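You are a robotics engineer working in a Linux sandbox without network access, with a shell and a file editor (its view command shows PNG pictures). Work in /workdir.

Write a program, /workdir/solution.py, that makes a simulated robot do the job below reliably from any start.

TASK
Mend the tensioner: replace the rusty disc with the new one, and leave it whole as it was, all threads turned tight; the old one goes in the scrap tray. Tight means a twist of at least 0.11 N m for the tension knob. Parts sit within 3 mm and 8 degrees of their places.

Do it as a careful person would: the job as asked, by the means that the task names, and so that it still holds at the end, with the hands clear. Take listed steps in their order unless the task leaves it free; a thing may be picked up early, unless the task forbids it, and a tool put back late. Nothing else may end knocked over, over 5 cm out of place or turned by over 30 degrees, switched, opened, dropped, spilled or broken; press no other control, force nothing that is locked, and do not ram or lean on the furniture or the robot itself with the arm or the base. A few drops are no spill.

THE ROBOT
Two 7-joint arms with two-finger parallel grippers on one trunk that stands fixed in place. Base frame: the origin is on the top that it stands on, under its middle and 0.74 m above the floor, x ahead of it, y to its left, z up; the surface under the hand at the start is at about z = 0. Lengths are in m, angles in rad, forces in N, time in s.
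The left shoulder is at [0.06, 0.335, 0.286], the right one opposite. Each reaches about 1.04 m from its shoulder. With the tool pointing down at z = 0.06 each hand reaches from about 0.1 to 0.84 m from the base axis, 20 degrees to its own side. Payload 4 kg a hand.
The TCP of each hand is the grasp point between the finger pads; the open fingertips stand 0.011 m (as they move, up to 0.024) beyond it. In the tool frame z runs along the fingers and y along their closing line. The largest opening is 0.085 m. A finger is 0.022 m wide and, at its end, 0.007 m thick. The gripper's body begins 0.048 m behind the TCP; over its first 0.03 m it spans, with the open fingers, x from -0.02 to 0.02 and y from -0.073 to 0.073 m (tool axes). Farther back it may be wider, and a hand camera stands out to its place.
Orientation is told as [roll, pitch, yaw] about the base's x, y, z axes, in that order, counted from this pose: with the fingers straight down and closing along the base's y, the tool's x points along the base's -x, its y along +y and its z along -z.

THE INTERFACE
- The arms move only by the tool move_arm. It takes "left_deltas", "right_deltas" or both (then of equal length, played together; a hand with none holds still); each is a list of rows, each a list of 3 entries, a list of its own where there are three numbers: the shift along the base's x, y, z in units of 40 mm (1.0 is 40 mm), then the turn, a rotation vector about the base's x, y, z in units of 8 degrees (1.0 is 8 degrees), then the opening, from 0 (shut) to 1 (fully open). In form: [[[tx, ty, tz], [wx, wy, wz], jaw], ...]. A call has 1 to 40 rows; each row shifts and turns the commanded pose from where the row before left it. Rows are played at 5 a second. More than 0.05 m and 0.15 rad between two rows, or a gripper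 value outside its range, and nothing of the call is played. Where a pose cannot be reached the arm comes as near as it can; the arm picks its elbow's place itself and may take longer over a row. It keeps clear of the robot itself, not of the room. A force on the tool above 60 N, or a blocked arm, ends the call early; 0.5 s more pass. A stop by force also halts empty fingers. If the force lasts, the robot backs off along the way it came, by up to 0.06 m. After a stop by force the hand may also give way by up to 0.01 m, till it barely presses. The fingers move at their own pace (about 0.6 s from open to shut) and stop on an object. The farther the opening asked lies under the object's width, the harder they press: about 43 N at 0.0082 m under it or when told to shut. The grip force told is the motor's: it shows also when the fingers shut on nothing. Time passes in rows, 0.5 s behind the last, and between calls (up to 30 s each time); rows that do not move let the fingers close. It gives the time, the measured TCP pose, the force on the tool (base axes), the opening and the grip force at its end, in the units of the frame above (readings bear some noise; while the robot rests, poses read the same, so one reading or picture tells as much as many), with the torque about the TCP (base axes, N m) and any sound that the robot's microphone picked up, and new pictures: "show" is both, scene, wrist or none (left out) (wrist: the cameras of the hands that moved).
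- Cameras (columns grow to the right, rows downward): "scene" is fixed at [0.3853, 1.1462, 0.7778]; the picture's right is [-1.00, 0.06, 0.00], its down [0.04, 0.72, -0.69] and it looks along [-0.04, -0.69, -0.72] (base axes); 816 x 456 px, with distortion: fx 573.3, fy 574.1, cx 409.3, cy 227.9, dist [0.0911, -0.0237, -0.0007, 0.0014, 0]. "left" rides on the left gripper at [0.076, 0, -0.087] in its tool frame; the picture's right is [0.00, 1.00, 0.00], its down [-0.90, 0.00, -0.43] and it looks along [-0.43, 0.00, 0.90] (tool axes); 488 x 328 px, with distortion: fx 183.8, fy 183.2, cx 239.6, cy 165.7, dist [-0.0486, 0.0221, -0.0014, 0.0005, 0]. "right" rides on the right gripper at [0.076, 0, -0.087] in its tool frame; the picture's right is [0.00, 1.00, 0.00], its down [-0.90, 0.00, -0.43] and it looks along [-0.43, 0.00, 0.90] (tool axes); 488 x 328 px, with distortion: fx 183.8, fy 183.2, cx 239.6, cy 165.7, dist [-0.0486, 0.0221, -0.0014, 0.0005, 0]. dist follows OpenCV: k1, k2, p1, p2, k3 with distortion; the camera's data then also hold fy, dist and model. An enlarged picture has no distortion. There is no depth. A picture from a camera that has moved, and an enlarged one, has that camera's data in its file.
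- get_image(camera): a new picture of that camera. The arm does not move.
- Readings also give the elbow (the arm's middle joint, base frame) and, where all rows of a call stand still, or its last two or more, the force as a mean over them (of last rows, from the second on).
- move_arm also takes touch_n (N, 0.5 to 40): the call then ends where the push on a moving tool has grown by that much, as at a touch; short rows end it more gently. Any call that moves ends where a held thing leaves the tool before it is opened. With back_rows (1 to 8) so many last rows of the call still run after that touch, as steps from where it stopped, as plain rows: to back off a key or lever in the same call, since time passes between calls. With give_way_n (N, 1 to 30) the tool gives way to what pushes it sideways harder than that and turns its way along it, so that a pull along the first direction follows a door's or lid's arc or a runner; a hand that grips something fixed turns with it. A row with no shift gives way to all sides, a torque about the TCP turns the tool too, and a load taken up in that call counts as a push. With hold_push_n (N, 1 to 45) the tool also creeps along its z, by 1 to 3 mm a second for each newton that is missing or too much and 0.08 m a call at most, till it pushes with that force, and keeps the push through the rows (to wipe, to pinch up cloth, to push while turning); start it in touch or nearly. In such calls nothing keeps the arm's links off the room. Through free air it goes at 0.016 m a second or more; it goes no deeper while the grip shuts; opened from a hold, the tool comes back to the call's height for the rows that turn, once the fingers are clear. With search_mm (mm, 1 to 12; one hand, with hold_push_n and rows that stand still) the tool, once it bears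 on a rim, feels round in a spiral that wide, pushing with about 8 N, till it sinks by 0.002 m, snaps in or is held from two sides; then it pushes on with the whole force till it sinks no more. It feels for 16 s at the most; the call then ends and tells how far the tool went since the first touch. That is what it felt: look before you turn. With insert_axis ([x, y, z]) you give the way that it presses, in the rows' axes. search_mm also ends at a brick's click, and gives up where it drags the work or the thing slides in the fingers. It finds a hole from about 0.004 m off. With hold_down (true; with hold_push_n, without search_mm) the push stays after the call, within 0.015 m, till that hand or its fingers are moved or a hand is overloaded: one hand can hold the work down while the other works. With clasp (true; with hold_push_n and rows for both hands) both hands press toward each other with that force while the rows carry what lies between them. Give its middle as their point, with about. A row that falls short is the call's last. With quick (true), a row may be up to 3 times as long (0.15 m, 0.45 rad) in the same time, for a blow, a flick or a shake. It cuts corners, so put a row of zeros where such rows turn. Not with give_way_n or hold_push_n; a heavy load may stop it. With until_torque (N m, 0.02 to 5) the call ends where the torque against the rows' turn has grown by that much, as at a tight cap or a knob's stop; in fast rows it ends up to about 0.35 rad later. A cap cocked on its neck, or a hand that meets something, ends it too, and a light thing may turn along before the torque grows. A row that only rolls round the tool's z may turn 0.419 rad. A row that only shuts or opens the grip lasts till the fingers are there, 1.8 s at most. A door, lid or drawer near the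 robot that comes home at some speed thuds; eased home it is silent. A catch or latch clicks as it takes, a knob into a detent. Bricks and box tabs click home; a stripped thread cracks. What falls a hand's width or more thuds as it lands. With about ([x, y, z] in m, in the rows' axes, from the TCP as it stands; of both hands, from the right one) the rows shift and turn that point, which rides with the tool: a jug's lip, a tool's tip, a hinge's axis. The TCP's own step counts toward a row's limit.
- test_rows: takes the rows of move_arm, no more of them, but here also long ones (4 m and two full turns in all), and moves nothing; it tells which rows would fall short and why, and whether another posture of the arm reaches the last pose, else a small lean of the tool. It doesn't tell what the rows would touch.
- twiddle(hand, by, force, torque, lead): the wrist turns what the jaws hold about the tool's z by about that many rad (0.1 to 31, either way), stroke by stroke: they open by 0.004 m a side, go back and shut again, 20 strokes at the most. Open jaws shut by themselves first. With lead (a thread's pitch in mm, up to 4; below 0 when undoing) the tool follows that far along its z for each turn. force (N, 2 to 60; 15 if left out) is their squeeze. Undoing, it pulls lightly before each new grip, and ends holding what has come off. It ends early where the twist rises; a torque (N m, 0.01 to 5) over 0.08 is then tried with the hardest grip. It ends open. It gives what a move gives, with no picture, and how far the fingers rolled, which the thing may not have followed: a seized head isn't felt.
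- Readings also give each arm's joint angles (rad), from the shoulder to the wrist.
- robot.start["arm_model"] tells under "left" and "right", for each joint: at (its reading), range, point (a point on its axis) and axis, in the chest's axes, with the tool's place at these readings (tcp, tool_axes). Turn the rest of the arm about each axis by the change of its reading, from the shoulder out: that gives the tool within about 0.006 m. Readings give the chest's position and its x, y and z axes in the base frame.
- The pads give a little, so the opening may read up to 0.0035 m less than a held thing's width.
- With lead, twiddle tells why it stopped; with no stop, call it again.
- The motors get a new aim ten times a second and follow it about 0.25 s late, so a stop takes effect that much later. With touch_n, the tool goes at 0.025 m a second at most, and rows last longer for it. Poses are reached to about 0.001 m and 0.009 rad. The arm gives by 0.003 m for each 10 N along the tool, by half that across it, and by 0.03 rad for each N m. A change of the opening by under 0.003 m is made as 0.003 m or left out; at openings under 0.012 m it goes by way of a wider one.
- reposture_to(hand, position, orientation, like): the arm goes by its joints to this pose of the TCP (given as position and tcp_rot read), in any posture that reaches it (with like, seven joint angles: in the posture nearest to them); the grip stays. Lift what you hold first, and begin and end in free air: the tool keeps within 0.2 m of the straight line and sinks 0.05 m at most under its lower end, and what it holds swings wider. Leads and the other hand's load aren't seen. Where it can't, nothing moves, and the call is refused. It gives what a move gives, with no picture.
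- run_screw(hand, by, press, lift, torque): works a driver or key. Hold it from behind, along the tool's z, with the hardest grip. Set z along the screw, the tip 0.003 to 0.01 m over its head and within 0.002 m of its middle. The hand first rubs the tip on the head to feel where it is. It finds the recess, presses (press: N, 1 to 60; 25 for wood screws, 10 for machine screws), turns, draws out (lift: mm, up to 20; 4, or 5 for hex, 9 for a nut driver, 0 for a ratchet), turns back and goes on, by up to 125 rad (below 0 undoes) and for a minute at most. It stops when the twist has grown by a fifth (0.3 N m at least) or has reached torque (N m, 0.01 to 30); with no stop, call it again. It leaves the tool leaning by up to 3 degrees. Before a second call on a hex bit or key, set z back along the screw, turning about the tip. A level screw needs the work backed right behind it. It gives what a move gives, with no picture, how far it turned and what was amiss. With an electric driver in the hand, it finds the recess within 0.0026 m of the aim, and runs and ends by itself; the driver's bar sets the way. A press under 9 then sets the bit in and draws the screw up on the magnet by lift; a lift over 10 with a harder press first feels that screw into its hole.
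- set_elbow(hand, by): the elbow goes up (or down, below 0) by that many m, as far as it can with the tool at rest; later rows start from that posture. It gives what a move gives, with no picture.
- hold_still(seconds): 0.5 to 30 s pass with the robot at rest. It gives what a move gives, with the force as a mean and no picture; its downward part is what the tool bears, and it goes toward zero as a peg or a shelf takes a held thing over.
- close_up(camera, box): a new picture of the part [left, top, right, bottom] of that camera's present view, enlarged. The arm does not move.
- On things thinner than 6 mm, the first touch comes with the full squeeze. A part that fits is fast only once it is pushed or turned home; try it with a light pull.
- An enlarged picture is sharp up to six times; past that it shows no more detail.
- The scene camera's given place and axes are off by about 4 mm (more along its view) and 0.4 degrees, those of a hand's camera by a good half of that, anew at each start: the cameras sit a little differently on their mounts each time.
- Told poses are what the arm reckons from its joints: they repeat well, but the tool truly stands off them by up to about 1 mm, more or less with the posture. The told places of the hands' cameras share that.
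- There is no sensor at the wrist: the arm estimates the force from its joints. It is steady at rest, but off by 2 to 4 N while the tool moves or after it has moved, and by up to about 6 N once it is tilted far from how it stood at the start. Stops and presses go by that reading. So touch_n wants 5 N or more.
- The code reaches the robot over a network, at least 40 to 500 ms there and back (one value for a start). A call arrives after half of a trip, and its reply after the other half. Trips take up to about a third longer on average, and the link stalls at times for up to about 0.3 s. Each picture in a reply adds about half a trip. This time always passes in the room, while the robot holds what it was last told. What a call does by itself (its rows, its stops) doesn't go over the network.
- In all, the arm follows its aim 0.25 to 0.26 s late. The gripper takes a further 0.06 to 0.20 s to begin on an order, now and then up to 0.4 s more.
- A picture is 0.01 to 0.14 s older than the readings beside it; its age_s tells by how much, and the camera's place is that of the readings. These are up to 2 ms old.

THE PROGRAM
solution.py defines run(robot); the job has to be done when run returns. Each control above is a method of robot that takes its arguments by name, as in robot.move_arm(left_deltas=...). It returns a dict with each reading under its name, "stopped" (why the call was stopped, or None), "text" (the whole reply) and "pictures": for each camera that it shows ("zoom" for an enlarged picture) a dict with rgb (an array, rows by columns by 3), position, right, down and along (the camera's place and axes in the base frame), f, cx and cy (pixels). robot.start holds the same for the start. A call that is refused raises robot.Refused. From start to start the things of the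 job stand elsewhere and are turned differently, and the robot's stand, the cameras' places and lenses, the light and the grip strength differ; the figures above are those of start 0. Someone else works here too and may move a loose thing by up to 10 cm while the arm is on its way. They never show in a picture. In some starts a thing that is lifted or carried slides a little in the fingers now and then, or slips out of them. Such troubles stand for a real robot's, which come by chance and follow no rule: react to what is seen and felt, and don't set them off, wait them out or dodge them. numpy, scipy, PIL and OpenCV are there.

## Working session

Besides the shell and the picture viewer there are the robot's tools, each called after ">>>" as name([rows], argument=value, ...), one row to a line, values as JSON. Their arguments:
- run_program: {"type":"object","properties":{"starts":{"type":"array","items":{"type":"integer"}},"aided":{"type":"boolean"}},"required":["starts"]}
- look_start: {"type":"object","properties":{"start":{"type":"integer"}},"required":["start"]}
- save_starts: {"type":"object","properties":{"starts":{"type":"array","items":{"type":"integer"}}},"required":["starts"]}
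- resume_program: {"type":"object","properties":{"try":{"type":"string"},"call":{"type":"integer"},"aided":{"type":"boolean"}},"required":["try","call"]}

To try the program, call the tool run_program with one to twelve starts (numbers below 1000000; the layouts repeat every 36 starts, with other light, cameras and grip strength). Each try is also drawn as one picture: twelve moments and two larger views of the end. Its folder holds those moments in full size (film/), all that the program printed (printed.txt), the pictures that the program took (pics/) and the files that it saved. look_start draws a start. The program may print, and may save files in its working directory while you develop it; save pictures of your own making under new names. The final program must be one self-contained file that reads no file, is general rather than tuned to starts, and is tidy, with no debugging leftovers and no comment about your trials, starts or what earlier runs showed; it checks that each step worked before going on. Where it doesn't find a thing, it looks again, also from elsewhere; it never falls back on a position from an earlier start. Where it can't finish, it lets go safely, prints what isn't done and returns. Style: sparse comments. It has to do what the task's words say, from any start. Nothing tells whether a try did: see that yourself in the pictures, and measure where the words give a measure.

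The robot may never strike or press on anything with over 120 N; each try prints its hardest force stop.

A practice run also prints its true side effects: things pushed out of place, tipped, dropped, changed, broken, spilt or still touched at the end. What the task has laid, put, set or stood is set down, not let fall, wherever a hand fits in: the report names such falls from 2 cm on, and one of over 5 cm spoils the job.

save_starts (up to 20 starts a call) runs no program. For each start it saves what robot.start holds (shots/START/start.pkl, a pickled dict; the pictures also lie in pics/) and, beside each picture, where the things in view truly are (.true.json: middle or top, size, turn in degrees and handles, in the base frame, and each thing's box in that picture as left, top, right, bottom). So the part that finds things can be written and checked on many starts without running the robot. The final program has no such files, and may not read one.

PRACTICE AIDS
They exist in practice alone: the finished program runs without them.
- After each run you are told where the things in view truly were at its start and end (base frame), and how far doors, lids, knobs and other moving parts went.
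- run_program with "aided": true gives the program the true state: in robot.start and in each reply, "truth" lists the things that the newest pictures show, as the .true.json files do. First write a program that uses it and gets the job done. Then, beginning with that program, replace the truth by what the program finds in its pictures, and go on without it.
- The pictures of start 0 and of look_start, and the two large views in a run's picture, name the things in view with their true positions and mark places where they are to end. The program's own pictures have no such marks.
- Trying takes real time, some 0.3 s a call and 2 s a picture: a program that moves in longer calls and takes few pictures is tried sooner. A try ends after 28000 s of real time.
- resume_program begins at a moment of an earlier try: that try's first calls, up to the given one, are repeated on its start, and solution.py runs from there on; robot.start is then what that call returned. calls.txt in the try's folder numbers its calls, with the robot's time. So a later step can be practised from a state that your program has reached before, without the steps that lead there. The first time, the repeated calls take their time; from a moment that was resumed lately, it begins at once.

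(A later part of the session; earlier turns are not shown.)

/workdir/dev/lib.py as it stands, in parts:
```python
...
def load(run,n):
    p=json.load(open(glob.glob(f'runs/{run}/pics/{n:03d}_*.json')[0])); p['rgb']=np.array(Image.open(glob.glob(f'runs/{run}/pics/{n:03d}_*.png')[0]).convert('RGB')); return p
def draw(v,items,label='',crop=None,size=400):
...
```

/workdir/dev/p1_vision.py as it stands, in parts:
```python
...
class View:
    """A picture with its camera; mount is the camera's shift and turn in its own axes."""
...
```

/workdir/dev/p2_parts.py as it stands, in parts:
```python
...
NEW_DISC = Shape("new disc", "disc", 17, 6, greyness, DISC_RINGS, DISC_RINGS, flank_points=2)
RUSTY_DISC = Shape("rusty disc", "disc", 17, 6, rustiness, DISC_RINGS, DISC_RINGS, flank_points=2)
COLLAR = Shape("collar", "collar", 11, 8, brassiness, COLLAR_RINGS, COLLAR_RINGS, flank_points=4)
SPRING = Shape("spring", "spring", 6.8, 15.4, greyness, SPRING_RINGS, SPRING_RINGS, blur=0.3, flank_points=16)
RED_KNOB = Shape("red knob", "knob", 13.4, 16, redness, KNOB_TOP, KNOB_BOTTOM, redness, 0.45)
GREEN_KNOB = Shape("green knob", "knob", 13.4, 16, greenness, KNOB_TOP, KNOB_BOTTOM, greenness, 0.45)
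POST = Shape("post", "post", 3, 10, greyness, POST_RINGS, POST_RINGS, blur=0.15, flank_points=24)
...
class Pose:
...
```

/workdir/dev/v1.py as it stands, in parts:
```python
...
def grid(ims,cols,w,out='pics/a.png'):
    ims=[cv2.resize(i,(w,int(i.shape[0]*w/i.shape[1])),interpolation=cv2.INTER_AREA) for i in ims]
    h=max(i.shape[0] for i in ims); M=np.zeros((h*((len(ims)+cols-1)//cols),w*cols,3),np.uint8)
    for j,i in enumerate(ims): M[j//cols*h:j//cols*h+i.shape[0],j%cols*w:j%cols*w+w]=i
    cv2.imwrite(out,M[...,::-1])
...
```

```bash
cd /workdir && cat dev/p5_job.py dev/dbg.py dev/build.py dev/lib.py
```

```text
TRAVEL_Z, OVERVIEW_Z = 0.128, 0.30
JAW_PLAY, SQUEEZE = 0.012, 0.009
THREAD_PITCH, THREAD_TURNS, TIGHT_TORQUE = 1.0, 6.0, 0.28
SEEN = 0.3


def grip_width(shape):
    return 2 * min(shape.radius, 13 if shape.kind == "knob" else np.inf) * MM


def columns(points):
    """Fills the room under each point, down to the board."""
    points = np.reshape(points, (-1, 3))
    return np.vstack([raised(points, BOARD_TOP + s * (points[:, 2] - BOARD_TOP))
                      for s in np.linspace(0.1, 1, 8)])


def hoop(centre, radius, z):
    return np.array([at(centre, z) + radius * heading(a) for a in np.arange(16) * np.pi / 8])


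class Job:
    def __init__(self, robot):
        self.robot = robot
        self.hand = Hand(robot)
        self.board = self.plate = self.tray = None
        self.knob = self.post = self.other_post = None
        self.lying = {}
        self.held = self.in_hand = None
        self.todo = []

    # Getting about

    @property
    def usual_yaw(self):
        """Across the board, with the camera on the side away from the leaflet."""
        angle = self.board.angle
        if np.cos(angle - self.hand.bearing(self.board.centre)) < 0:
            angle += np.pi
        return wrapped(angle - np.pi / 2)

    def go(self, position=None, axes=None, **options):
        done = self.hand.move(position, axes, **options)
        if self.held and self.hand.width < 0.7 * grip_width(self.held):
            self.held = None
            raise Lost("it slipped out of the fingers")
        return done

    def rise(self, z=TRAVEL_Z):
        if self.hand.aim[2] < z - 0.004:
            self.go(at(self.hand.aim, z), step=0.015)

    def travel(self, position, axes, opening=None):
        """Up, across and down to a place at or over the travelling height."""
        self.rise()
        for _ in range(3):
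            if self.go(position, axes, opening=opening):
                return
        raise Trouble("a place could not be reached")

    def obstacles(self, without=None):
        parts = [self.plate.edge(count=24)[0], self.plate.grid(0.012).reshape(-1, 3),
                 hoop(self.other_post, 0.016, KNOB_TOP_Z)]
        if without is None or without in self.lying:
            parts.append(hoop(self.post, 0.016, SEATS["spring"]))
            parts.append(hoop(self.post, 0.007, POST_TIP))
        if self.tray:
            parts.append(self.tray.edge(count=20)[0])
        parts += [hoop(p.centre, s.radius * MM, p.centre[2] + s.height / 2 * MM)
                  for s, p in self.lying.items() if s is not without]
        return columns(np.vstack(parts))

    def best_axes(self, target, axis, reach, opening, points):
        """Tool axes along axis that keep the hand clearest with its fingertips at the target."""
        def merit(yaw):
            axes = tool_axes(yaw, lean_to(axis))
            position = target + reach * axis
            clear = min(hand_clearance(position + rise * UP, axes, opening, points)
                        for rise in (0.0, 0.02))
            at_limit = abs(self.hand.wrist_roll(position, yaw)[0]) > 2.85
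            return min(clear, 8 * MM) / MM - abs(wrapped(yaw - self.usual_yaw)) - 5 * at_limit

        yaw = max(self.usual_yaw + np.radians(np.arange(-180, 180, 10)), key=merit)
        return tool_axes(yaw, lean_to(axis))

    # Finding things

    def find_the_board(self):
        region = Box(at(self.hand.shoulder + [0.35, 0.15, 0], BOARD_TOP), 0.0, (1.1, 1.1))
        seen = [find_board(View(self.robot.start["pictures"][c]), region) for c in ("left", "scene")]
        places = [b.centre for b in sorted(filter(None, seen), key=lambda b: -np.prod(b.size))]
        places += [self.hand.shoulder + 0.4 * heading(a) for a in (0.6, 1.1)]
        for place in places:
            for _ in range(3):
                self.travel(at(place, OVERVIEW_Z), tool_axes(self.hand.bearing(place) - 1.2))
                view = self.hand.picture()
                board = find_board(view, region)
                if board is None:
                    break
                place = board.centre
                if np.abs(np.array(board.size) - BOARD_SIZE).max() < 0.04:
                    self.board = Box(board.centre, board.angle, BOARD_SIZE)
                    self.hand.gains = white_balance(view, board)
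                    return
        raise GiveUp("the repair board was not found")

    def overviews(self):
        """Pictures of the whole board, each from another place."""
        for shift in ((0, 0), (0.07, 0.03), (-0.04, -0.03)):
            place = self.board.centre + shift[0] * heading(self.usual_yaw + np.pi / 2)
            self.travel(at(place + shift[1] * heading(self.usual_yaw), OVERVIEW_Z),
                        tool_axes(self.usual_yaw))
            yield self.hand.look(self.board.edge()[0], 0.025)

    @property
    def bench(self):
        return Box(self.board.centre, self.board.angle, tuple(np.array(BOARD_SIZE) + 0.1))

    def floor(self, points):
        z = np.where(self.board.outside(points) < 0, BOARD_TOP, 0.0)
        z = np.where(self.plate.outside(points) < 0, PLATE_TOP, z)
        return np.where(self.tray.outside(points) < 0, TRAY_FLOOR, z) if self.tray else z

    def off_the_posts(self, points):
        return np.min([np.linalg.norm((points - p)[..., :2], axis=-1)
                       for p in (self.post, self.other_post)], axis=0) > 0.014

    def survey(self):
        for view in self.overviews():
            knobs = find_knobs(view, self.board)
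            if knobs is None:
                continue
            rust = {shape: rim_rust(view, pose.centre) for shape, pose in knobs.items()}
            other, self.knob = sorted(rust, key=rust.get)
            self.post, self.other_post = (at(knobs[k].centre, 0) for k in (self.knob, other))
            self.plate = plate_under(knobs[RED_KNOB].centre, knobs[GREEN_KNOB].centre)
            self.tray = find_tray(view, self.bench, self.plate)
            discs = find_loose(view, NEW_DISC, self.bench, lambda p: PEG_SHOULDER,
                               lambda p: self.plate.outside(p) > 0)
            dbg('survey', rust.values(), self.post, self.tray, discs[:1])  # DBG
            if rust[self.knob] > rust[other] + 0.15 and self.tray and discs and discs[0].score > 0.4:
                self.lying[NEW_DISC] = discs[0]
                return
        raise GiveUp("the rusty disc, the new disc and the tray were not all found")

    def calibrate(self):
        """Looks at the knob from all round to learn how the camera sits on the hand."""
        centre = at(self.post, KNOB_TOP_Z - 0.008)
        pictures = []
        for turn, ahead, aside in ((0, 0.04, 0.045), (0, 0.04, -0.045), (-2.2, 0, 0),
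                                   (-1.1, 0, 0), (0.8, 0, 0), (0, 0, 0)):
            yaw = self.usual_yaw + turn
            place = self.post + ahead * heading(yaw) + aside * heading(yaw + np.pi / 2)
            self.travel(at(place, TRAVEL_Z), tool_axes(yaw), 0.05)
            view = self.hand.look(centre, 0.024)
            if slide_fit(view, self.knob, centre, reach=8 * MM).score < SEEN:
                raise Trouble("the knob is not where it was")
            pictures.append(view.picture)
        mount, centre, miss = solve_mount(pictures, self.hand.gains, self.knob, centre)
        dbg('mount', mount * 1000, 'miss', miss * 1000, centre * 1000)  # DBG
        if miss > 0.8 * MM:
            raise Trouble("the views of the knob disagree")
        self.hand.mount = mount
        self.shift_post(centre)

    def shift_post(self, place):
        shift = at(place, 0) - self.post
        self.post, self.other_post = self.post + shift, self.other_post + shift
        self.plate.centre = self.plate.centre + shift

    def seat(self, shape):
        return at(self.post, SEATS[shape.kind] + shape.height / 2 * MM)

    def view_of_post(self, opening=None):
        yaw = self.usual_yaw
        self.travel(at(self.post + 0.015 * heading(yaw), TRAVEL_Z), tool_axes(yaw), opening)
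        return self.hand.look([at(self.post, SEATS["disc"]), at(self.post, POST_TIP)], 0.024)

    def seated(self, view, shape):
        """The part's pose if it sits in its place on the post."""
        pose = slide_fit(view, shape, self.seat(shape), reach=3 * MM)
        share = colour_share(view, shape, pose)
        dbg_fit('seated', view, shape, pose, share)  # DBG
        return pose if pose.score > SEEN and share > 0.3 else None

    def measure_post(self, view):
        pose = slide_fit(view, POST, at(self.post, POST_TIP - POST.height / 2 * MM), reach=6 * MM)
        dbg_fit('post', view, POST, pose)  # DBG
        if pose.score < SEEN:
            raise Trouble("the post is not where it was")
        self.shift_post(pose.centre)

    def inspect(self, shape, guess):
        """A loose part's pose from two close views, or None if it isn't there."""
        yaw, views = self.usual_yaw, []
        for ahead in (0.055, -0.03):
            place = at(guess.centre + ahead * heading(yaw), TRAVEL_Z)
            self.travel(place, tool_axes(yaw, self.hand.lean_to_reach(place)), 0.06)
            views.append(self.hand.look(guess.centre, shape.radius * MM + 0.014))
        poses = [slide_fit(views[0], shape, guess.centre, guess.axis, 9 * MM)]
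        pose = free_fit(views, shape, poses[0], np.eye(3)[:2])
        share = colour_share(views[0], shape, pose)
        dbg_fit('inspect', views[0], shape, pose, share)  # DBG
        dbg_fit('inspect', views[1], shape, pose, share)  # DBG
        if pose.score < SEEN or share < 0.4:
            return None
        if pose.tilt < np.radians(4):
            pose = free_fit(views, shape, Pose(pose.centre, UP), [])
            for rest in (float(self.floor(pose.centre)), PEG_SHOULDER):
                if abs(pose.centre[2] - shape.height / 2 * MM - rest) < 2 * MM:
                    return free_fit(views[:1], shape,
                                    Pose(at(pose.centre, rest + shape.height / 2 * MM), UP), [], False)
        return pose

    def locate(self, shape):
        """Finds a loose part: where it was last seen, else anywhere on the bench."""
        pose = self.inspect(shape, self.lying[shape]) if shape in self.lying else None
        views = self.overviews()
        while pose is None:
            view = next(views, None)
            if view is None:
                raise GiveUp(f"the {shape.name} was not found")
            guesses = find_loose(view, shape, self.bench, self.floor, self.off_the_posts)
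            dbg('guesses', shape.name, guesses)  # DBG
            pose = next(filter(None, (self.inspect(shape, g) for g in guesses)), None)
        self.lying[shape] = pose
        return pose

    # Picking up

    def grasp(self, shape, pose, under):
        """Closes on an upright part, with the fingertips this far under its lower face."""
        width = grip_width(shape)
        tips = pose.centre - (shape.height / 2 * MM + under) * pose.axis
        reach, opening = tip_reach(width), width + JAW_PLAY
        axes = self.best_axes(tips, pose.axis, reach, opening, self.obstacles(shape))
        goal = tips + reach * pose.axis
        self.travel(at(goal, TRAVEL_Z), axes, opening)
        near = goal + (shape.height * MM + 0.008) * UP
        if near[2] < TRAVEL_Z and not self.go(near, step=0.005, touch_n=10):
            raise Trouble("the way to it is blocked")
        view = self.hand.look(pose.centre, shape.radius * MM + 0.008)
        again = slide_fit(view, shape, pose.centre, pose.axis, 4 * MM)
        dbg_fit('near', view, shape, again)  # DBG
        if again.score < 0.8 * SEEN:
            raise Trouble("it is no longer there")
        if not self.go(goal + again.centre - pose.centre, step=0.003, touch_n=8):
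            if self.hand.position[2] > goal[2] + 2 * MM:
                raise Trouble("the fingers did not get down around it")
        self.go(opening=width - SQUEEZE, rest=1)
        if abs(self.hand.width - width) > 3 * MM:
            self.go(opening=opening, rest=1)
            raise Trouble("the grip missed it")
        self.take_hold(shape, again)

    def take_hold(self, shape, pose):
        """Notes how the part sits in the fingers, while its height is still known."""
        view = self.hand.look(pose.centre, shape.radius * MM + 0.008)
        pose = slide_fit(view, shape, pose.centre, pose.axis, 2.5 * MM)
        dbg_fit('gripped', view, shape, pose)  # DBG
        self.held = shape
        self.note_in_hand(pose)

    def note_in_hand(self, pose):
        self.in_hand = Pose((pose.centre - self.hand.position) @ self.hand.axes,
                            pose.axis @ self.hand.axes, pose.score)

    def held_pose(self):
        return Pose(self.hand.position + self.hand.axes @ self.in_hand.centre,
                    self.hand.axes @ self.in_hand.axis)

    def check_hold(self):
        """Looks at the held part and notes whether it has slid or turned in the fingers."""
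        shape, before = self.held, self.held_pose()
        view = self.hand.look(before.centre, shape.radius * MM + 0.008)
        level = slide_fit(view, shape, before.centre, before.axis, 6 * MM)
        free = free_fit([view], shape, level, [self.hand.axes[:, 1]])
        dbg_fit('hold', view, shape, level, (level.centre - before.centre) @ self.hand.axes * 1000, 'free', (free.centre - before.centre) @ self.hand.axes * 1000, np.degrees(free.tilt), free.score)  # DBG
        if gap(level.centre, before.centre) < 0.8 * MM and free.score < level.score + 0.06:
            self.note_in_hand(level)
            return True
        self.note_in_hand(free)
        return False

    def lift_off_post(self):
        for _ in range(3):
            if self.go(at(self.hand.aim, TRAVEL_Z), step=0.004, touch_n=10):
                return
            self.go(self.hand.aim - 2 * MM * UP)
        self.let_go()
        raise Trouble("it sticks on the post")

    def let_go(self, play=JAW_PLAY):
        width, self.held = grip_width(self.held), None
        self.go(opening=width + play, rest=1)

    def pick_up(self, shape):
        pose = self.locate(shape)
        if pose.tilt > np.radians(30):
            raise GiveUp(f"the {shape.name} lies on its side")
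        on_peg = pose.centre[2] - shape.height / 2 * MM > self.floor(pose.centre) + 6 * MM
        self.grasp(shape, pose, 0.5 * MM if on_peg else -1.5 * MM)
        self.go(self.hand.aim + 0.015 * pose.axis, step=0.004)
        del self.lying[shape]
        self.rise()

    def take_from_post(self, shape, pose):
        self.grasp(shape, pose, 0.5 * MM if shape.kind == "disc" else -1.8 * MM)
        self.lift_off_post()

    # Setting down

    def lowest(self, axes):
        """How far the fingers or the held part reach under the TCP."""
        width = grip_width(self.held)
        corners = [[x * FINGER_HALF_WIDTH, y * (width / 2 + FINGER_THICKNESS), tip_reach(width)]
                   for x in (-1, 1) for y in (-1, 1)]
        upright = abs((axes @ self.in_hand.axis)[2])
        part = (self.held.height / 2 * upright
                + self.held.radius * np.sqrt(max(0.0, 1 - upright ** 2))) * MM
        return max(-(corners @ axes[2]).min(), part - axes[2] @ self.in_hand.centre)

    def set_down(self, place, axes, play=JAW_PLAY):
        shape = self.held
        goal = at(place - axes @ self.in_hand.centre, place[2] + self.lowest(axes))
        self.travel(at(goal, TRAVEL_Z), axes)
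        free = self.go(goal + 0.008 * UP, step=0.005, touch_n=10)
        for _ in range(3):
            if free:
                self.go(goal - 0.005 * UP, step=0.001, touch_n=6)
            if not free or self.hand.position[2] < goal[2] + 2.5 * MM:
                break
        if self.hand.position[2] > goal[2] + 0.007:
            self.rise()
            raise Trouble("something is in the way")
        self.lying[shape] = self.held_pose()
        self.let_go(play)
        self.go(self.hand.aim - 0.03 * axes[:, 2], step=0.01)

    def parking_places(self):
        spots = self.board.grid(0.008, -0.03).reshape(-1, 3)
        points = self.obstacles()[:, :2]
        room = np.array([np.linalg.norm(points - s[:2], axis=1).min() for s in spots])
        cost = (np.linalg.norm((spots - self.post)[:, :2], axis=1)
                + 8 * np.maximum(0.048 - room, 0)
                + 2 * np.maximum(0.05 + self.board.outside(spots), 0)
                + 8 * np.maximum(0.27 - np.linalg.norm((spots - self.hand.shoulder)[:, :2], axis=1), 0))
        while cost.min() < 1:
            spot = spots[cost.argmin()]
            cost[np.linalg.norm(spots - spot, axis=1) < 0.04] = np.inf
            yield spot

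    def park(self):
        width = grip_width(self.held)
        for spot in self.parking_places():
            axes = self.best_axes(spot, UP, tip_reach(width), width + JAW_PLAY, self.obstacles())
            self.travel(at(spot, TRAVEL_Z), axes)
            patch = spot + lattice(0.018, 0.002)
            clear = colour_map(self.hand.look(spot, 0.035), blueness, patch).mean()
            dbg('park', spot, clear)  # DBG
            if clear > 0.5:
                self.check_hold()
                return self.set_down(spot, self.upright_axes(axes))
        raise GiveUp("there is no free place on the board")

    def upright_axes(self, axes):
        """Turns the tool axes so that the held part stands upright."""
        return turned(-lean_to(axes @ self.in_hand.axis)) @ axes

    def find_the_tray(self):
        place = at(self.tray.centre, TRAVEL_Z + 0.03)
        self.travel(place, tool_axes(self.usual_yaw, self.hand.lean_to_reach(place)))
        view = self.hand.look(self.tray.edge()[0], 0.02)
        tray = find_tray(view, Box(self.tray.centre, 0.0, (0.1, 0.1)), self.plate)
        dbg('tray', tray)  # DBG
        if tray is None:
            tray = next(filter(None, (find_tray(v, self.bench, self.plate)
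                                      for v in self.overviews())), None)
            if tray is None:
                raise GiveUp("the scrap tray was not found")
        moved, self.tray = gap(tray.centre, self.tray.centre) > 0.015, tray
        return view if not moved else self.find_the_tray()

    def discard(self):
        self.find_the_tray()
        self.check_hold()
        place, width = at(self.tray.centre, TRAY_FLOOR), grip_width(self.held)
        axis = turned(self.hand.lean_to_reach(place + tip_reach(width) * UP)) @ UP
        axes = self.best_axes(place + 0.005 * UP, axis, tip_reach(width), width + 0.008,
                              self.obstacles())
        self.set_down(place, axes, 0.008)

    def in_tray(self):
        view = self.find_the_tray()
        inside = Box(at(self.tray.centre, TRAY_FLOOR), self.tray.angle, TRAY_SIZE)
        poses = find_loose(view, RUSTY_DISC, inside, self.floor, lambda p: inside.outside(p) < -0.01)
        dbg('in tray', poses[:1])  # DBG
        return bool(poses) and poses[0].score > SEEN

    # Onto the post

    def thread_onto_post(self):
        """Lowers the held part over the tip of the post."""
        shape = self.held
        self.measure_post(self.view_of_post())
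        self.check_hold()
        for attempt in range(4):
            axes = self.upright_axes(tool_axes(self.usual_yaw))
            at_tip = at(self.post, POST_TIP + shape.height / 2 * MM) - axes @ self.in_hand.centre
            self.go(at_tip + 0.004 * UP, axes, step=0.006)
            if not self.check_hold():
                continue
            self.go(at_tip - 0.0035 * UP, step=0.001, touch_n=6)
            dbg('thread', attempt, (self.hand.position - at_tip) * 1000)  # DBG
            if self.hand.position[2] < at_tip[2] - 2 * MM:
                return
            self.measure_post(self.view_of_post())
        self.rise()
        raise Trouble("it does not go onto the post")

    def slide_down_post(self):
        shape = self.held
        goal = self.hand.aim + (self.seat(shape)[2] - self.held_pose().centre[2]) * UP
        for _ in range(4):
            self.go(goal - 0.003 * UP, step=0.002, touch_n=7)
            dbg('slide', (self.hand.position - goal) * 1000)  # DBG
            if self.hand.position[2] < goal[2] + 2 * MM:
                return
        if shape.kind != "knob":
            raise Trouble("it does not slide down the post")

    # The thread

    def go_around_knob(self, top):
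        goal = at(self.post, top - self.knob.height * MM + 1.5 * MM + tip_reach(0.026))
        axes = tool_axes(self.usual_yaw)
        self.travel(at(self.post, TRAVEL_Z), axes, grip_width(self.knob) + JAW_PLAY)
        if not self.go(goal, step=0.004, touch_n=8):
            raise Trouble("the fingers did not get down around the knob")

    def unscrew(self):
        self.go_around_knob(KNOB_TOP_Z)
        for _ in range(8):
            stop, _ = self.hand.twiddle(by=-31, force=40, lead=-THREAD_PITCH)
            if "come off" in stop:
                break
        else:
            raise Trouble("the knob does not come off")
        self.hand.opening = grip_width(self.knob) - SQUEEZE
        self.held = self.knob
        rise = tip_reach(0.026) + 1.5 * MM - self.knob.height / 2 * MM
        self.note_in_hand(Pose(self.hand.position - rise * UP, UP))
        self.lift_off_post()

    def screw_down(self):
        self.held = None
        firm = 0
        for _ in range(10):
            stop, rolled = self.hand.twiddle(by=31, force=25, lead=THREAD_PITCH, torque=TIGHT_TORQUE)
            firm = firm + 1 if "torque" in stop else 0
            if firm >= 2 and rolled < 0.3:
                return
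        raise Trouble("the knob does not get tight")

    # The steps

    def retry(self, what, step, *args, tries=5):
        for _ in range(tries):
            try:
                return step(*args)
            except Trouble as trouble:
                print(f"{what}: {trouble}")
                dbg('TROUBLE', what, trouble)  # DBG
        raise GiveUp(f"{what} failed {tries} times")

    def prepare(self):
        self.survey()
        self.calibrate()

    def remove_knob(self):
        if not self.held:
            self.unscrew()
        self.park()

    def remove(self, shape):
        if not self.held:
            view = self.view_of_post(0.05)
            self.measure_post(view)
            pose = self.seated(view, shape)
            if pose:
                self.take_from_post(shape, pose)
            elif shape is RUSTY_DISC:
                self.pick_up(shape)
            else:
                self.locate(shape)
                return
        if shape is RUSTY_DISC:
            self.discard()
            if not self.in_tray():
                raise Trouble("it is not in the tray")
        else:
            self.park()

    def install(self, shape):
        if not self.held:
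            self.pick_up(shape)
        self.thread_onto_post()
        self.slide_down_post()
        if shape is self.knob:
            self.screw_down()
        else:
            self.let_go()
        if not self.seated(self.view_of_post(), shape):
            raise GiveUp("it is not in its place")

    def mend(self):
        self.find_the_board()
        self.retry("finding the parts", self.prepare)
        steps = [("take off the knob", self.remove_knob)]
        steps += [(f"take off the {s.name}", self.remove, s) for s in (SPRING, COLLAR, RUSTY_DISC)]
        steps += [(f"put on the {s.name}", self.install, s) for s in (NEW_DISC, COLLAR, SPRING, self.knob)]
        for step in steps:
            dbg('STEP', step[0])  # DBG
            self.retry(*step)
        self.rise(0.2)


def run(robot):
    job = Job(robot)
    dbg_start(job)  # DBG
    try:
        job.mend()
        print("Done.")
    except GiveUp as reason:
        print(f"Not done: {reason}")
    dbg_end(job)  # DBG

import pickle as _pk
np.set_printoptions(precision=2, suppress=True, linewidth=250)
_D = dict(f=None, fits=[], n=0, truth=None, job=None, calls=0)
def _s(a):
    if isinstance(a, Pose): return f"[{np.round(a.centre*1000,1)} ax{np.round(a.axis,2)} s{a.score:.2f}]"
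    if isinstance(a, Box): return f"[box {np.round(a.centre[:2]*1000,1)} {np.degrees(a.angle):.0f}]"
    if isinstance(a, (float, np.floating)): return f"{a:.3g}"
    if isinstance(a, list): return '(' + ' '.join(_s(x) for x in a) + ')'
    return str(a)
def dbg(*a):
    if _D['f'] is None: _D['f'] = open('dbg.txt', 'w')
    t = _D['job'].hand.reply['time'] if _D['job'] else 0
    _D['f'].write(f"{t:6.1f} c{_D['calls']} " + ' '.join(_s(x) for x in a) + '\n'); _D['f'].flush()
def dbg_start(job):
    _D['job'] = job
    class W:
        def __init__(s, r): s.r = r; s.start = r.start; s.Refused = r.Refused
        def __getattr__(s, n):
            def f(**k):
                _D['calls'] += 1
                return getattr(s.r, n)(**k)
            return f
    job.robot = job.hand.robot = W(job.robot)
def dbg_move(h, path, options):
    r = h.reply
    x = [l for l in r["text"].split("\n") if not l.startswith(("left_", "right", "chest", "time", "stopped", "head", "left joints"))]
    dbg('   mv', np.round(h.position*1000,1), 'err', np.round((h.position-path[-1][0])*1000,1), 'yaw %.2f lean %.0f'%(h.yaw, np.degrees(np.linalg.norm(yaw_and_lean(h.axes)[1]))), 'w %.1f'%(h.width*1000), 'F', r['left_wrist_force'], 'j7', r['left_joint angles'][6], options or '', (r['stopped'] or '')[:90], x or '')
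def dbg_picture(h, reply):
    _D['n'] += 1; _D['truth'] = reply.get('truth')
    p = list(reply['pictures'].values())[0]; p['n'] = _D['n']
def dbg_fit(tag, view, shape, pose, *more):
    names = {'new disc': 'disc', 'collar': 'pressure collar', 'spring': 'tension spring', 'red knob': 'tension knob', 'rusty disc': 'rusty disc'}
    T = [t for t in _D['truth'] or [] if t['name'] == names.get(shape.name)]
    e = ''
    if T:
        t = min(T, key=lambda t: np.linalg.norm(np.array(t['centre']) - pose.centre))
        e = f"E{np.round((pose.centre - t['centre'])*1000,1)} tilt{t['tilt']}"
    dbg(f"#{view.picture.get('n')}", tag, shape.name, pose, e, *more)
    _D['fits'].append((tag, view.picture.get('n'), shape.name, pose.centre, pose.axis, pose.score, _D['job'].hand.mount, _D['job'].hand.gains, _D['job'].hand.position, _D['job'].hand.axes, _D['truth']))
    _pk.dump(_D['fits'], open('fits.pkl', 'wb'))
def dbg_end(job):
    dbg('END')
import glob,sys,re
src=''.join(open(f).read() for f in sorted(glob.glob('dev/p[0-9]_*.py')))
if len(sys.argv)>1 and sys.argv[1]=='final':
    src=''.join(l for l in src.splitlines(True) if not l.rstrip().endswith('# DBG'))
else:
    src+=open('dev/dbg.py').read()
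    for f in sys.argv[1:]: src+=open(f).read()
compile(src,'solution.py','exec'); open('solution.py','w').write(src); print(len(src.splitlines()),'lines')
import glob,json,pickle,sys,time
from PIL import Image
for _f in sorted(glob.glob('dev/p[0-9]_*.py')): exec(compile(open(_f).read(),_f,'exec'))
sys.path.insert(0,'dev'); from v1 import grid
np.set_printoptions(precision=2,suppress=True,linewidth=200)
def load(run,n):
    p=json.load(open(glob.glob(f'runs/{run}/pics/{n:03d}_*.json')[0])); p['rgb']=np.array(Image.open(glob.glob(f'runs/{run}/pics/{n:03d}_*.png')[0]).convert('RGB')); return p
def draw(v,items,label='',crop=None,size=400):
    pts=[v.project(sh.outline(p.centre,p.axis,v.eye)[0]) for sh,p in items]
    im=v.rgb.astype(np.uint8)
    if crop:
        a=np.vstack(pts); c=(a.min(0)+a.max(0))/2; h=(a.max(0)-a.min(0)).max()*crop/2
        k=size/(2*h); M=np.array([[k,0,size/2-k*c[0]],[0,k,size/2-k*c[1]]]); im=cv2.warpAffine(im,M,(size,size),flags=cv2.INTER_CUBIC)
        pts=[(q-c)*k+size/2 for q in pts]
    im=im.copy()
    for q in pts:
        for u in q: cv2.circle(im,(int(u[0]*8),int(u[1]*8)),10,(0,255,0),-1,cv2.LINE_AA,3)
    cv2.putText(im,label,(4,20),0,0.6,(255,255,0),2)
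    return im
```

```bash
cd /workdir && grep -v ' mv ' runs/011_start1/dbg.txt | cut -c1-260
```

```text
   3.0 c4 survey dict_values([0.9595974087715149, 0.0]) [0.45 0.55 0.  ] [box [262.2 412. ] 36] ([[486.5 593.7  24. ] ax[0. 0. 1.] s0.59])
  19.2 c16 mount [-0.09  1.13  1.11 -0.62  0.21 -0.18] miss 0.189 [454.35 547.7   78.  ]
  19.2 c16 STEP take off the knob
  98.6 c19 twiddle {'by': -31, 'force': 40, 'lead': -1.0} [455.2 547.9  98. ] 0.0407 -14.7 None (fingers rolled: -14.661 strokes: 6)
 168.6 c20 twiddle {'by': -31, 'force': 40, 'lead': -1.0} [455.3 547.8  99.6] 0.0403 -12.6 None (fingers rolled: -12.566 strokes: 5)
 236.5 c21 twiddle {'by': -31, 'force': 40, 'lead': -1.0} [455.3 547.7 107.9] 0.0255 -12.6 it has come off its thread and is still held (fingers rolled: -12.566 strokes: 5)
 241.9 c24 park [0.5  0.48 0.01] 0.9
 241.9 c25 #10 hold red knob [[497.4 479.9 111.6] ax[-0.   -0.01  1.  ] s0.33] E[-1.6  0.9  1.6] tilt1 [ 2.41 -0.5  -0.01] free [ 0.11 -0.51  3.54] 0.45 0.367
 252.9 c31 TROUBLE take off the knob something is in the way
 253.8 c33 park [0.5  0.48 0.01] 0.889
 253.8 c34 #12 hold red knob [[496.5 481.9 107.2] ax[0. 0. 1.] s0.24] E[-2.5  1.9  7.2] tilt0 [3.43 0.25 0.01] free [-1.31  0.07 10.03] 1.43 0.382
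 264.7 c39 STEP take off the spring
 267.2 c42 #13 post post [[455.5 547.4  75. ] ax[0. 0. 1.] s0.43] 
 267.2 c42 #13 seated spring [[455.7 548.   62.7] ax[0. 0. 1.] s0.51] E[-0.3  0.  -0.3] tilt0 0.922
 270.2 c45 #14 near spring [[455.4 548.2  62.7] ax[0. 0. 1.] s0.48] E[-0.6  0.2 -0.3] tilt0
 273.6 c48 #15 gripped spring [[456.  548.3  62.7] ax[0. 0. 1.] s0.41] E[ 0.  -0.7 -0.3] tilt0
 278.4 c51 park [0.55 0.53 0.01] 0.989
 278.4 c52 #17 hold spring [[549.6 530.9 109.6] ax[ 0.01 -0.    1.  ] s0.41] E[-0.4 -0.1  0.6] tilt0 [ 0.16 -0.03  0.  ] free [-0.55 -0.04  1.07] 2.93 0.442
 289.1 c57 STEP take off the collar
 291.8 c60 #18 post post [[453.  550.5  75. ] ax[0. 0. 1.] s0.33] 
 291.8 c60 #18 seated collar [[455.5 547.8  51. ] ax[0. 0. 1.] s0.46] E[-0.5 -0.2  0. ] tilt0 0.567
 295.4 c63 #19 near collar [[455.6 547.8  51. ] ax[0. 0. 1.] s0.48] E[-0.4 -0.2  0. ] tilt0
 298.7 c66 #20 gripped collar [[455.4 547.6  51. ] ax[0. 0. 1.] s0.42] E[ 0.4 -0.4  0. ] tilt0
 303.7 c69 park [0.44 0.45 0.01] 0.781
 303.7 c70 #22 hold collar [[440.8 448.4 107.7] ax[-0. -0.  1.] s0.51] E[-0.2 -0.6  0.7] tilt0 [-0.09 -0.2   0.  ] free [-0.69 -0.23  0.83] 0.676 0.509
 314.6 c75 STEP take off the rusty disc
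 317.5 c78 #23 post post [[455.3 547.4  75. ] ax[0. 0. 1.] s0.47] 
 317.5 c78 #23 seated rusty disc [[455.6 547.9  44. ] ax[0. 0. 1.] s0.39] E[-0.4 -0.1  0. ] tilt0 0.666
 321.7 c81 #24 near rusty disc [[455.4 547.4  44. ] ax[0. 0. 1.] s0.39] E[-0.6 -0.6  0. ] tilt0
 324.5 c84 #25 gripped rusty disc [[455.4 547.6  44. ] ax[0. 0. 1.] s0.36] E[ 0.4 -0.4  0. ] tilt0
 330.7 c87 tray [box [263.2 409. ] 36]
 330.7 c88 #27 hold rusty disc [[261.6 412.7 138.2] ax[-0. -0.  1.] s0.48] E[-0.4 -0.3  0.2] tilt0 [0.23 0.33 0.  ] free [-0.65  0.37  1.22] 0.886 0.49
 343.8 c96 tray [box [262.2 408. ] 36]
 343.8 c96 in tray ([[262.5 408.5  16. ] ax[0. 0. 1.] s0.65])
 343.8 c96 STEP put on the new disc
 348.1 c100 #29 inspect new disc [[485.4 591.2  24.7] ax[0.16 0.1  0.98] s0.54] E[ 0.4 -0.8 -1.3] tilt11 0.682
 348.1 c100 #30 inspect new disc [[485.4 591.2  24.7] ax[0.16 0.1  0.98] s0.54] E[ 0.4 -0.8 -1.3] tilt11 0.682
 353.5 c103 #31 near new disc [[484.9 590.7  24.7] ax[0.16 0.1  0.98] s0.54] E[-0.1 -1.3 -1.3] tilt11
 357.0 c106 #32 gripped new disc [[484.8 590.5  24.7] ax[0.16 0.1  0.98] s0.50] E[-0.2 -1.5 -1.3] tilt10
 361.4 c110 #33 post post [[455.9 547.4  75. ] ax[0. 0. 1.] s0.38] 
 361.4 c111 #34 hold new disc [[462.9 535.4 108.3] ax[-0. -0.  1.] s0.46] E[-0.1 -1.6 -0.7] tilt1 [0.37 0.25 0.  ] free [-0.18  0.24  0.72] 0.671 0.461
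 363.3 c113 #35 hold new disc [[456.1 546.8  86. ] ax[-0. -0.  1.] s0.46] E[ 0.1 -1.2 -1. ] tilt1 [-0.58 -0.34 -0.  ] free [-0.86 -0.37  0.37] 0.563 0.458
 365.9 c114 thread 0 [-0.06 -0.38 -3.67]
 370.5 c115 slide [ 0.36  0.13 -0.9 ]
 374.5 c119 #36 seated new disc [[455.9 548.   44. ] ax[0. 0. 1.] s0.38] E[-0.1 -1.   0. ] tilt0 1
 374.5 c119 STEP put on the collar
 377.4 c123 #37 inspect collar [[442.1 449.2  12.9] ax[-0.01  0.01  1.  ] s0.62] E[ 0.1 -0.8 -0.1] tilt0 0.619
 377.4 c123 #38 inspect collar [[442.1 449.2  12.9] ax[-0.01  0.01  1.  ] s0.62] E[ 0.1 -0.8 -0.1] tilt0 0.619
 382.8 c126 #39 near collar [[441.7 449.4  13. ] ax[0. 0. 1.] s0.62] E[-0.3 -0.6  0. ] tilt0
 386.4 c129 #40 gripped collar [[441.5 449.2  13. ] ax[0. 0. 1.] s0.56] E[-0.5 -0.8  0. ] tilt1
 390.9 c133 #41 post post [[453.4 550.6  75. ] ax[0. 0. 1.] s0.18] 
 390.9 c133 TROUBLE put on the collar the post is not where it was
 391.8 c135 #42 post post [[453.5 550.9  75. ] ax[0. 0. 1.] s0.18] 
 391.8 c135 TROUBLE put on the collar the post is not where it was
 392.6 c137 #43 post post [[453.5 550.9  75. ] ax[0. 0. 1.] s0.17] 
 392.6 c137 TROUBLE put on the collar the post is not where it was
 393.5 c139 #44 post post [[453.4 550.5  75. ] ax[0. 0. 1.] s0.17] 
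 393.5 c139 TROUBLE put on the collar the post is not where it was
 394.4 c141 #45 post post [[455.2 547.3  75. ] ax[0. 0. 1.] s0.30] 
 394.4 c141 TROUBLE put on the collar the post is not where it was
 394.4 c141 END
```

```bash
cd /workdir && sed -n '/236.5 c21/,/STEP take off the spring/p' runs/011_start1/dbg.txt | cut -c1-300; cat > dev/fv.py <<'E'
# usage: fv.py run tag[,tag] [first n] [last n]
exec(open('dev/lib.py').read())
SH={s.name:s for s in (NEW_DISC,RUSTY_DISC,COLLAR,SPRING,RED_KNOB,GREEN_KNOB,POST)}
def pics(run): return sorted(glob.glob(f'runs/{run}/pics/*_zoom.png')+[p for p in glob.glob(f'runs/{run}/pics/*_left.png') if not p.split('/')[-1].startswith('000')])
def getview(run,f):
    path=pics(run)[f[1]-1]
    p=json.load(open(path[:-4]+'.json')); p['rgb']=np.array(Image.open(path).convert('RGB'))
    return View(p,f[6],f[7])
def fits(run): return pickle.load(open(f'runs/{run}/fits.pkl','rb'))
E
cat > /tmp/a.py <<'E'
exec(open('dev/fv.py').read())
ims=[]
for run in ['011_start1','011_start21','011_start34','011_start0']:
    F=[f for f in fits(run) if f[0]=='post']
    for f in F[:6]:
        v=getview(run,f); ims.append(draw(v,[(POST,Pose(f[3],f[4]))],f'{run[9:]} #{f[1]} {f[5]:.2f}',crop=4.5,size=260))
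grid(ims,6,260)
E
python3 /tmp/a.py; cat dev/v1.py
```

```text
 236.5 c21 twiddle {'by': -31, 'force': 40, 'lead': -1.0} [455.3 547.7 107.9] 0.0255 -12.6 it has come off its thread and is still held (fingers rolled: -12.566 strokes: 5)
 238.2 c22    mv [455.2 547.1 128. ] err [-0.1 -0.6  0. ] yaw 1.11 lean 0 w 25.5 F (-0.5 -0.4 -1.1) j7 -2.96 {'touch_n': 10}  
 241.9 c23    mv [499.1 478.1 128.5] err [ 0.3 -0.2  0.5] yaw -0.98 lean 0 w 25.5 F (-1.5 -0.1 -0.7) j7 -1.38   
 241.9 c24 park [0.5  0.48 0.01] 0.9
 241.9 c25 #10 hold red knob [[497.4 479.9 111.6] ax[-0.   -0.01  1.  ] s0.33] E[-1.6  0.9  1.6] tilt1 [ 2.41 -0.5  -0.01] free [ 0.11 -0.51  3.54] 0.45 0.367
 243.0 c26    mv [499.7 478.8 128. ] err [0.4 0.4 0. ] yaw -0.98 lean 0 w 25.5 F (-0.5 -0.8 -0.1) j7 -1.39   
 246.9 c27    mv [499.6 478.9  45. ] err [ 0.3  0.5 -0.4] yaw -0.98 lean 0 w 25.1 F (-0.6 -1.3 -1.1) j7 -1.29 {'touch_n': 10}  
 248.4 c28    mv [499.5 478.9  45.1] err [ 0.2  0.5 12.7] yaw -0.98 lean 0 w 25.1 F (-0.9 -0.7 -0.9) j7 -1.29 {'touch_n': 6} stopped in row 4 (left hand): the force on the tool changed by as much as was asked; the c 
 249.8 c29    mv [499.5 478.9  45.1] err [ 0.2  0.5 12.7] yaw -0.98 lean 0 w 25.1 F (-0.5 -1.1 -1) j7 -1.29 {'touch_n': 6} stopped in row 4 (left hand): the force on the tool changed by as much as was asked; the c 
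 251.2 c30    mv [499.5 478.9  45.1] err [ 0.2  0.5 12.7] yaw -0.98 lean 0 w 25.1 F (-0.3 -1.2 -0.4) j7 -1.29 {'touch_n': 6} stopped in row 4 (left hand): the force on the tool changed by as much as was asked; the c 
 252.9 c31    mv [499.8 478.6 127.8] err [ 0.3 -0.2 -0.2] yaw -0.98 lean 0 w 25.1 F (-0.3 -1 -1.2) j7 -1.39   
 252.9 c31 TROUBLE take off the knob something is in the way
 253.8 c32    mv [498.8 479.  127.6] err [ 0.   0.7 -0.4] yaw -0.98 lean 0 w 25.1 F (0.3 -1.7 -0.9) j7 -1.38   
 253.8 c33 park [0.5  0.48 0.01] 0.889
 253.8 c34 #12 hold red knob [[496.5 481.9 107.2] ax[0. 0. 1.] s0.24] E[-2.5  1.9  7.2] tilt0 [3.43 0.25 0.01] free [-1.31  0.07 10.03] 1.43 0.382
 254.9 c35    mv [498.6 480.  128.4] err [ 0.4 -0.1  0.4] yaw -0.98 lean 1 w 25.1 F (-0.5 -1.1 -0.1) j7 -1.35   
 258.4 c36    mv [498.2 480.   55.3] err [ 0.  -0.1 -0.1] yaw -0.98 lean 1 w 25.1 F (0.6 0.1 0.8) j7 -1.26 {'touch_n': 10}  
 261.6 c37    mv [498.1 480.2  45.2] err [-0.1  0.1  2.8] yaw -0.99 lean 1 w 25.1 F (-1.1 -2.5 4.2) j7 -1.25 {'touch_n': 6}  
 263.4 c38    mv [498.  480.2  45.2] err [-0.1  0.1  1.9] yaw -0.99 lean 1 w 38.0 F (-0.2 -2.1 -0.4) j7 -1.25   
 264.7 c39    mv [497.8 480.   73.1] err [ 0.1 -0.7 -0.7] yaw -0.99 lean 1 w 38.0 F (-0.3 -0.3 -0.4) j7 -1.29   
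 264.7 c39 STEP take off the spring
import pickle,glob,numpy as np,cv2,sys
def grid(ims,cols,w,out='pics/a.png'):
    ims=[cv2.resize(i,(w,int(i.shape[0]*w/i.shape[1])),interpolation=cv2.INTER_AREA) for i in ims]
    h=max(i.shape[0] for i in ims); M=np.zeros((h*((len(ims)+cols-1)//cols),w*cols,3),np.uint8)
    for j,i in enumerate(ims): M[j//cols*h:j//cols*h+i.shape[0],j%cols*w:j%cols*w+w]=i
    cv2.imwrite(out,M[...,::-1])
if __name__=='__main__':
    ims=[]
    for f in sorted(glob.glob('runs/009*/log.pkl')):
        L=pickle.load(open(f,'rb'))
        for k in (0,3,7):
            i=L[k]['zoom']['rgb'].copy(); cv2.putText(i,f.split('/')[1][9:],(5,25),0,0.8,(255,255,0),2); ims.append(i)
    grid(ims,6,300)
```

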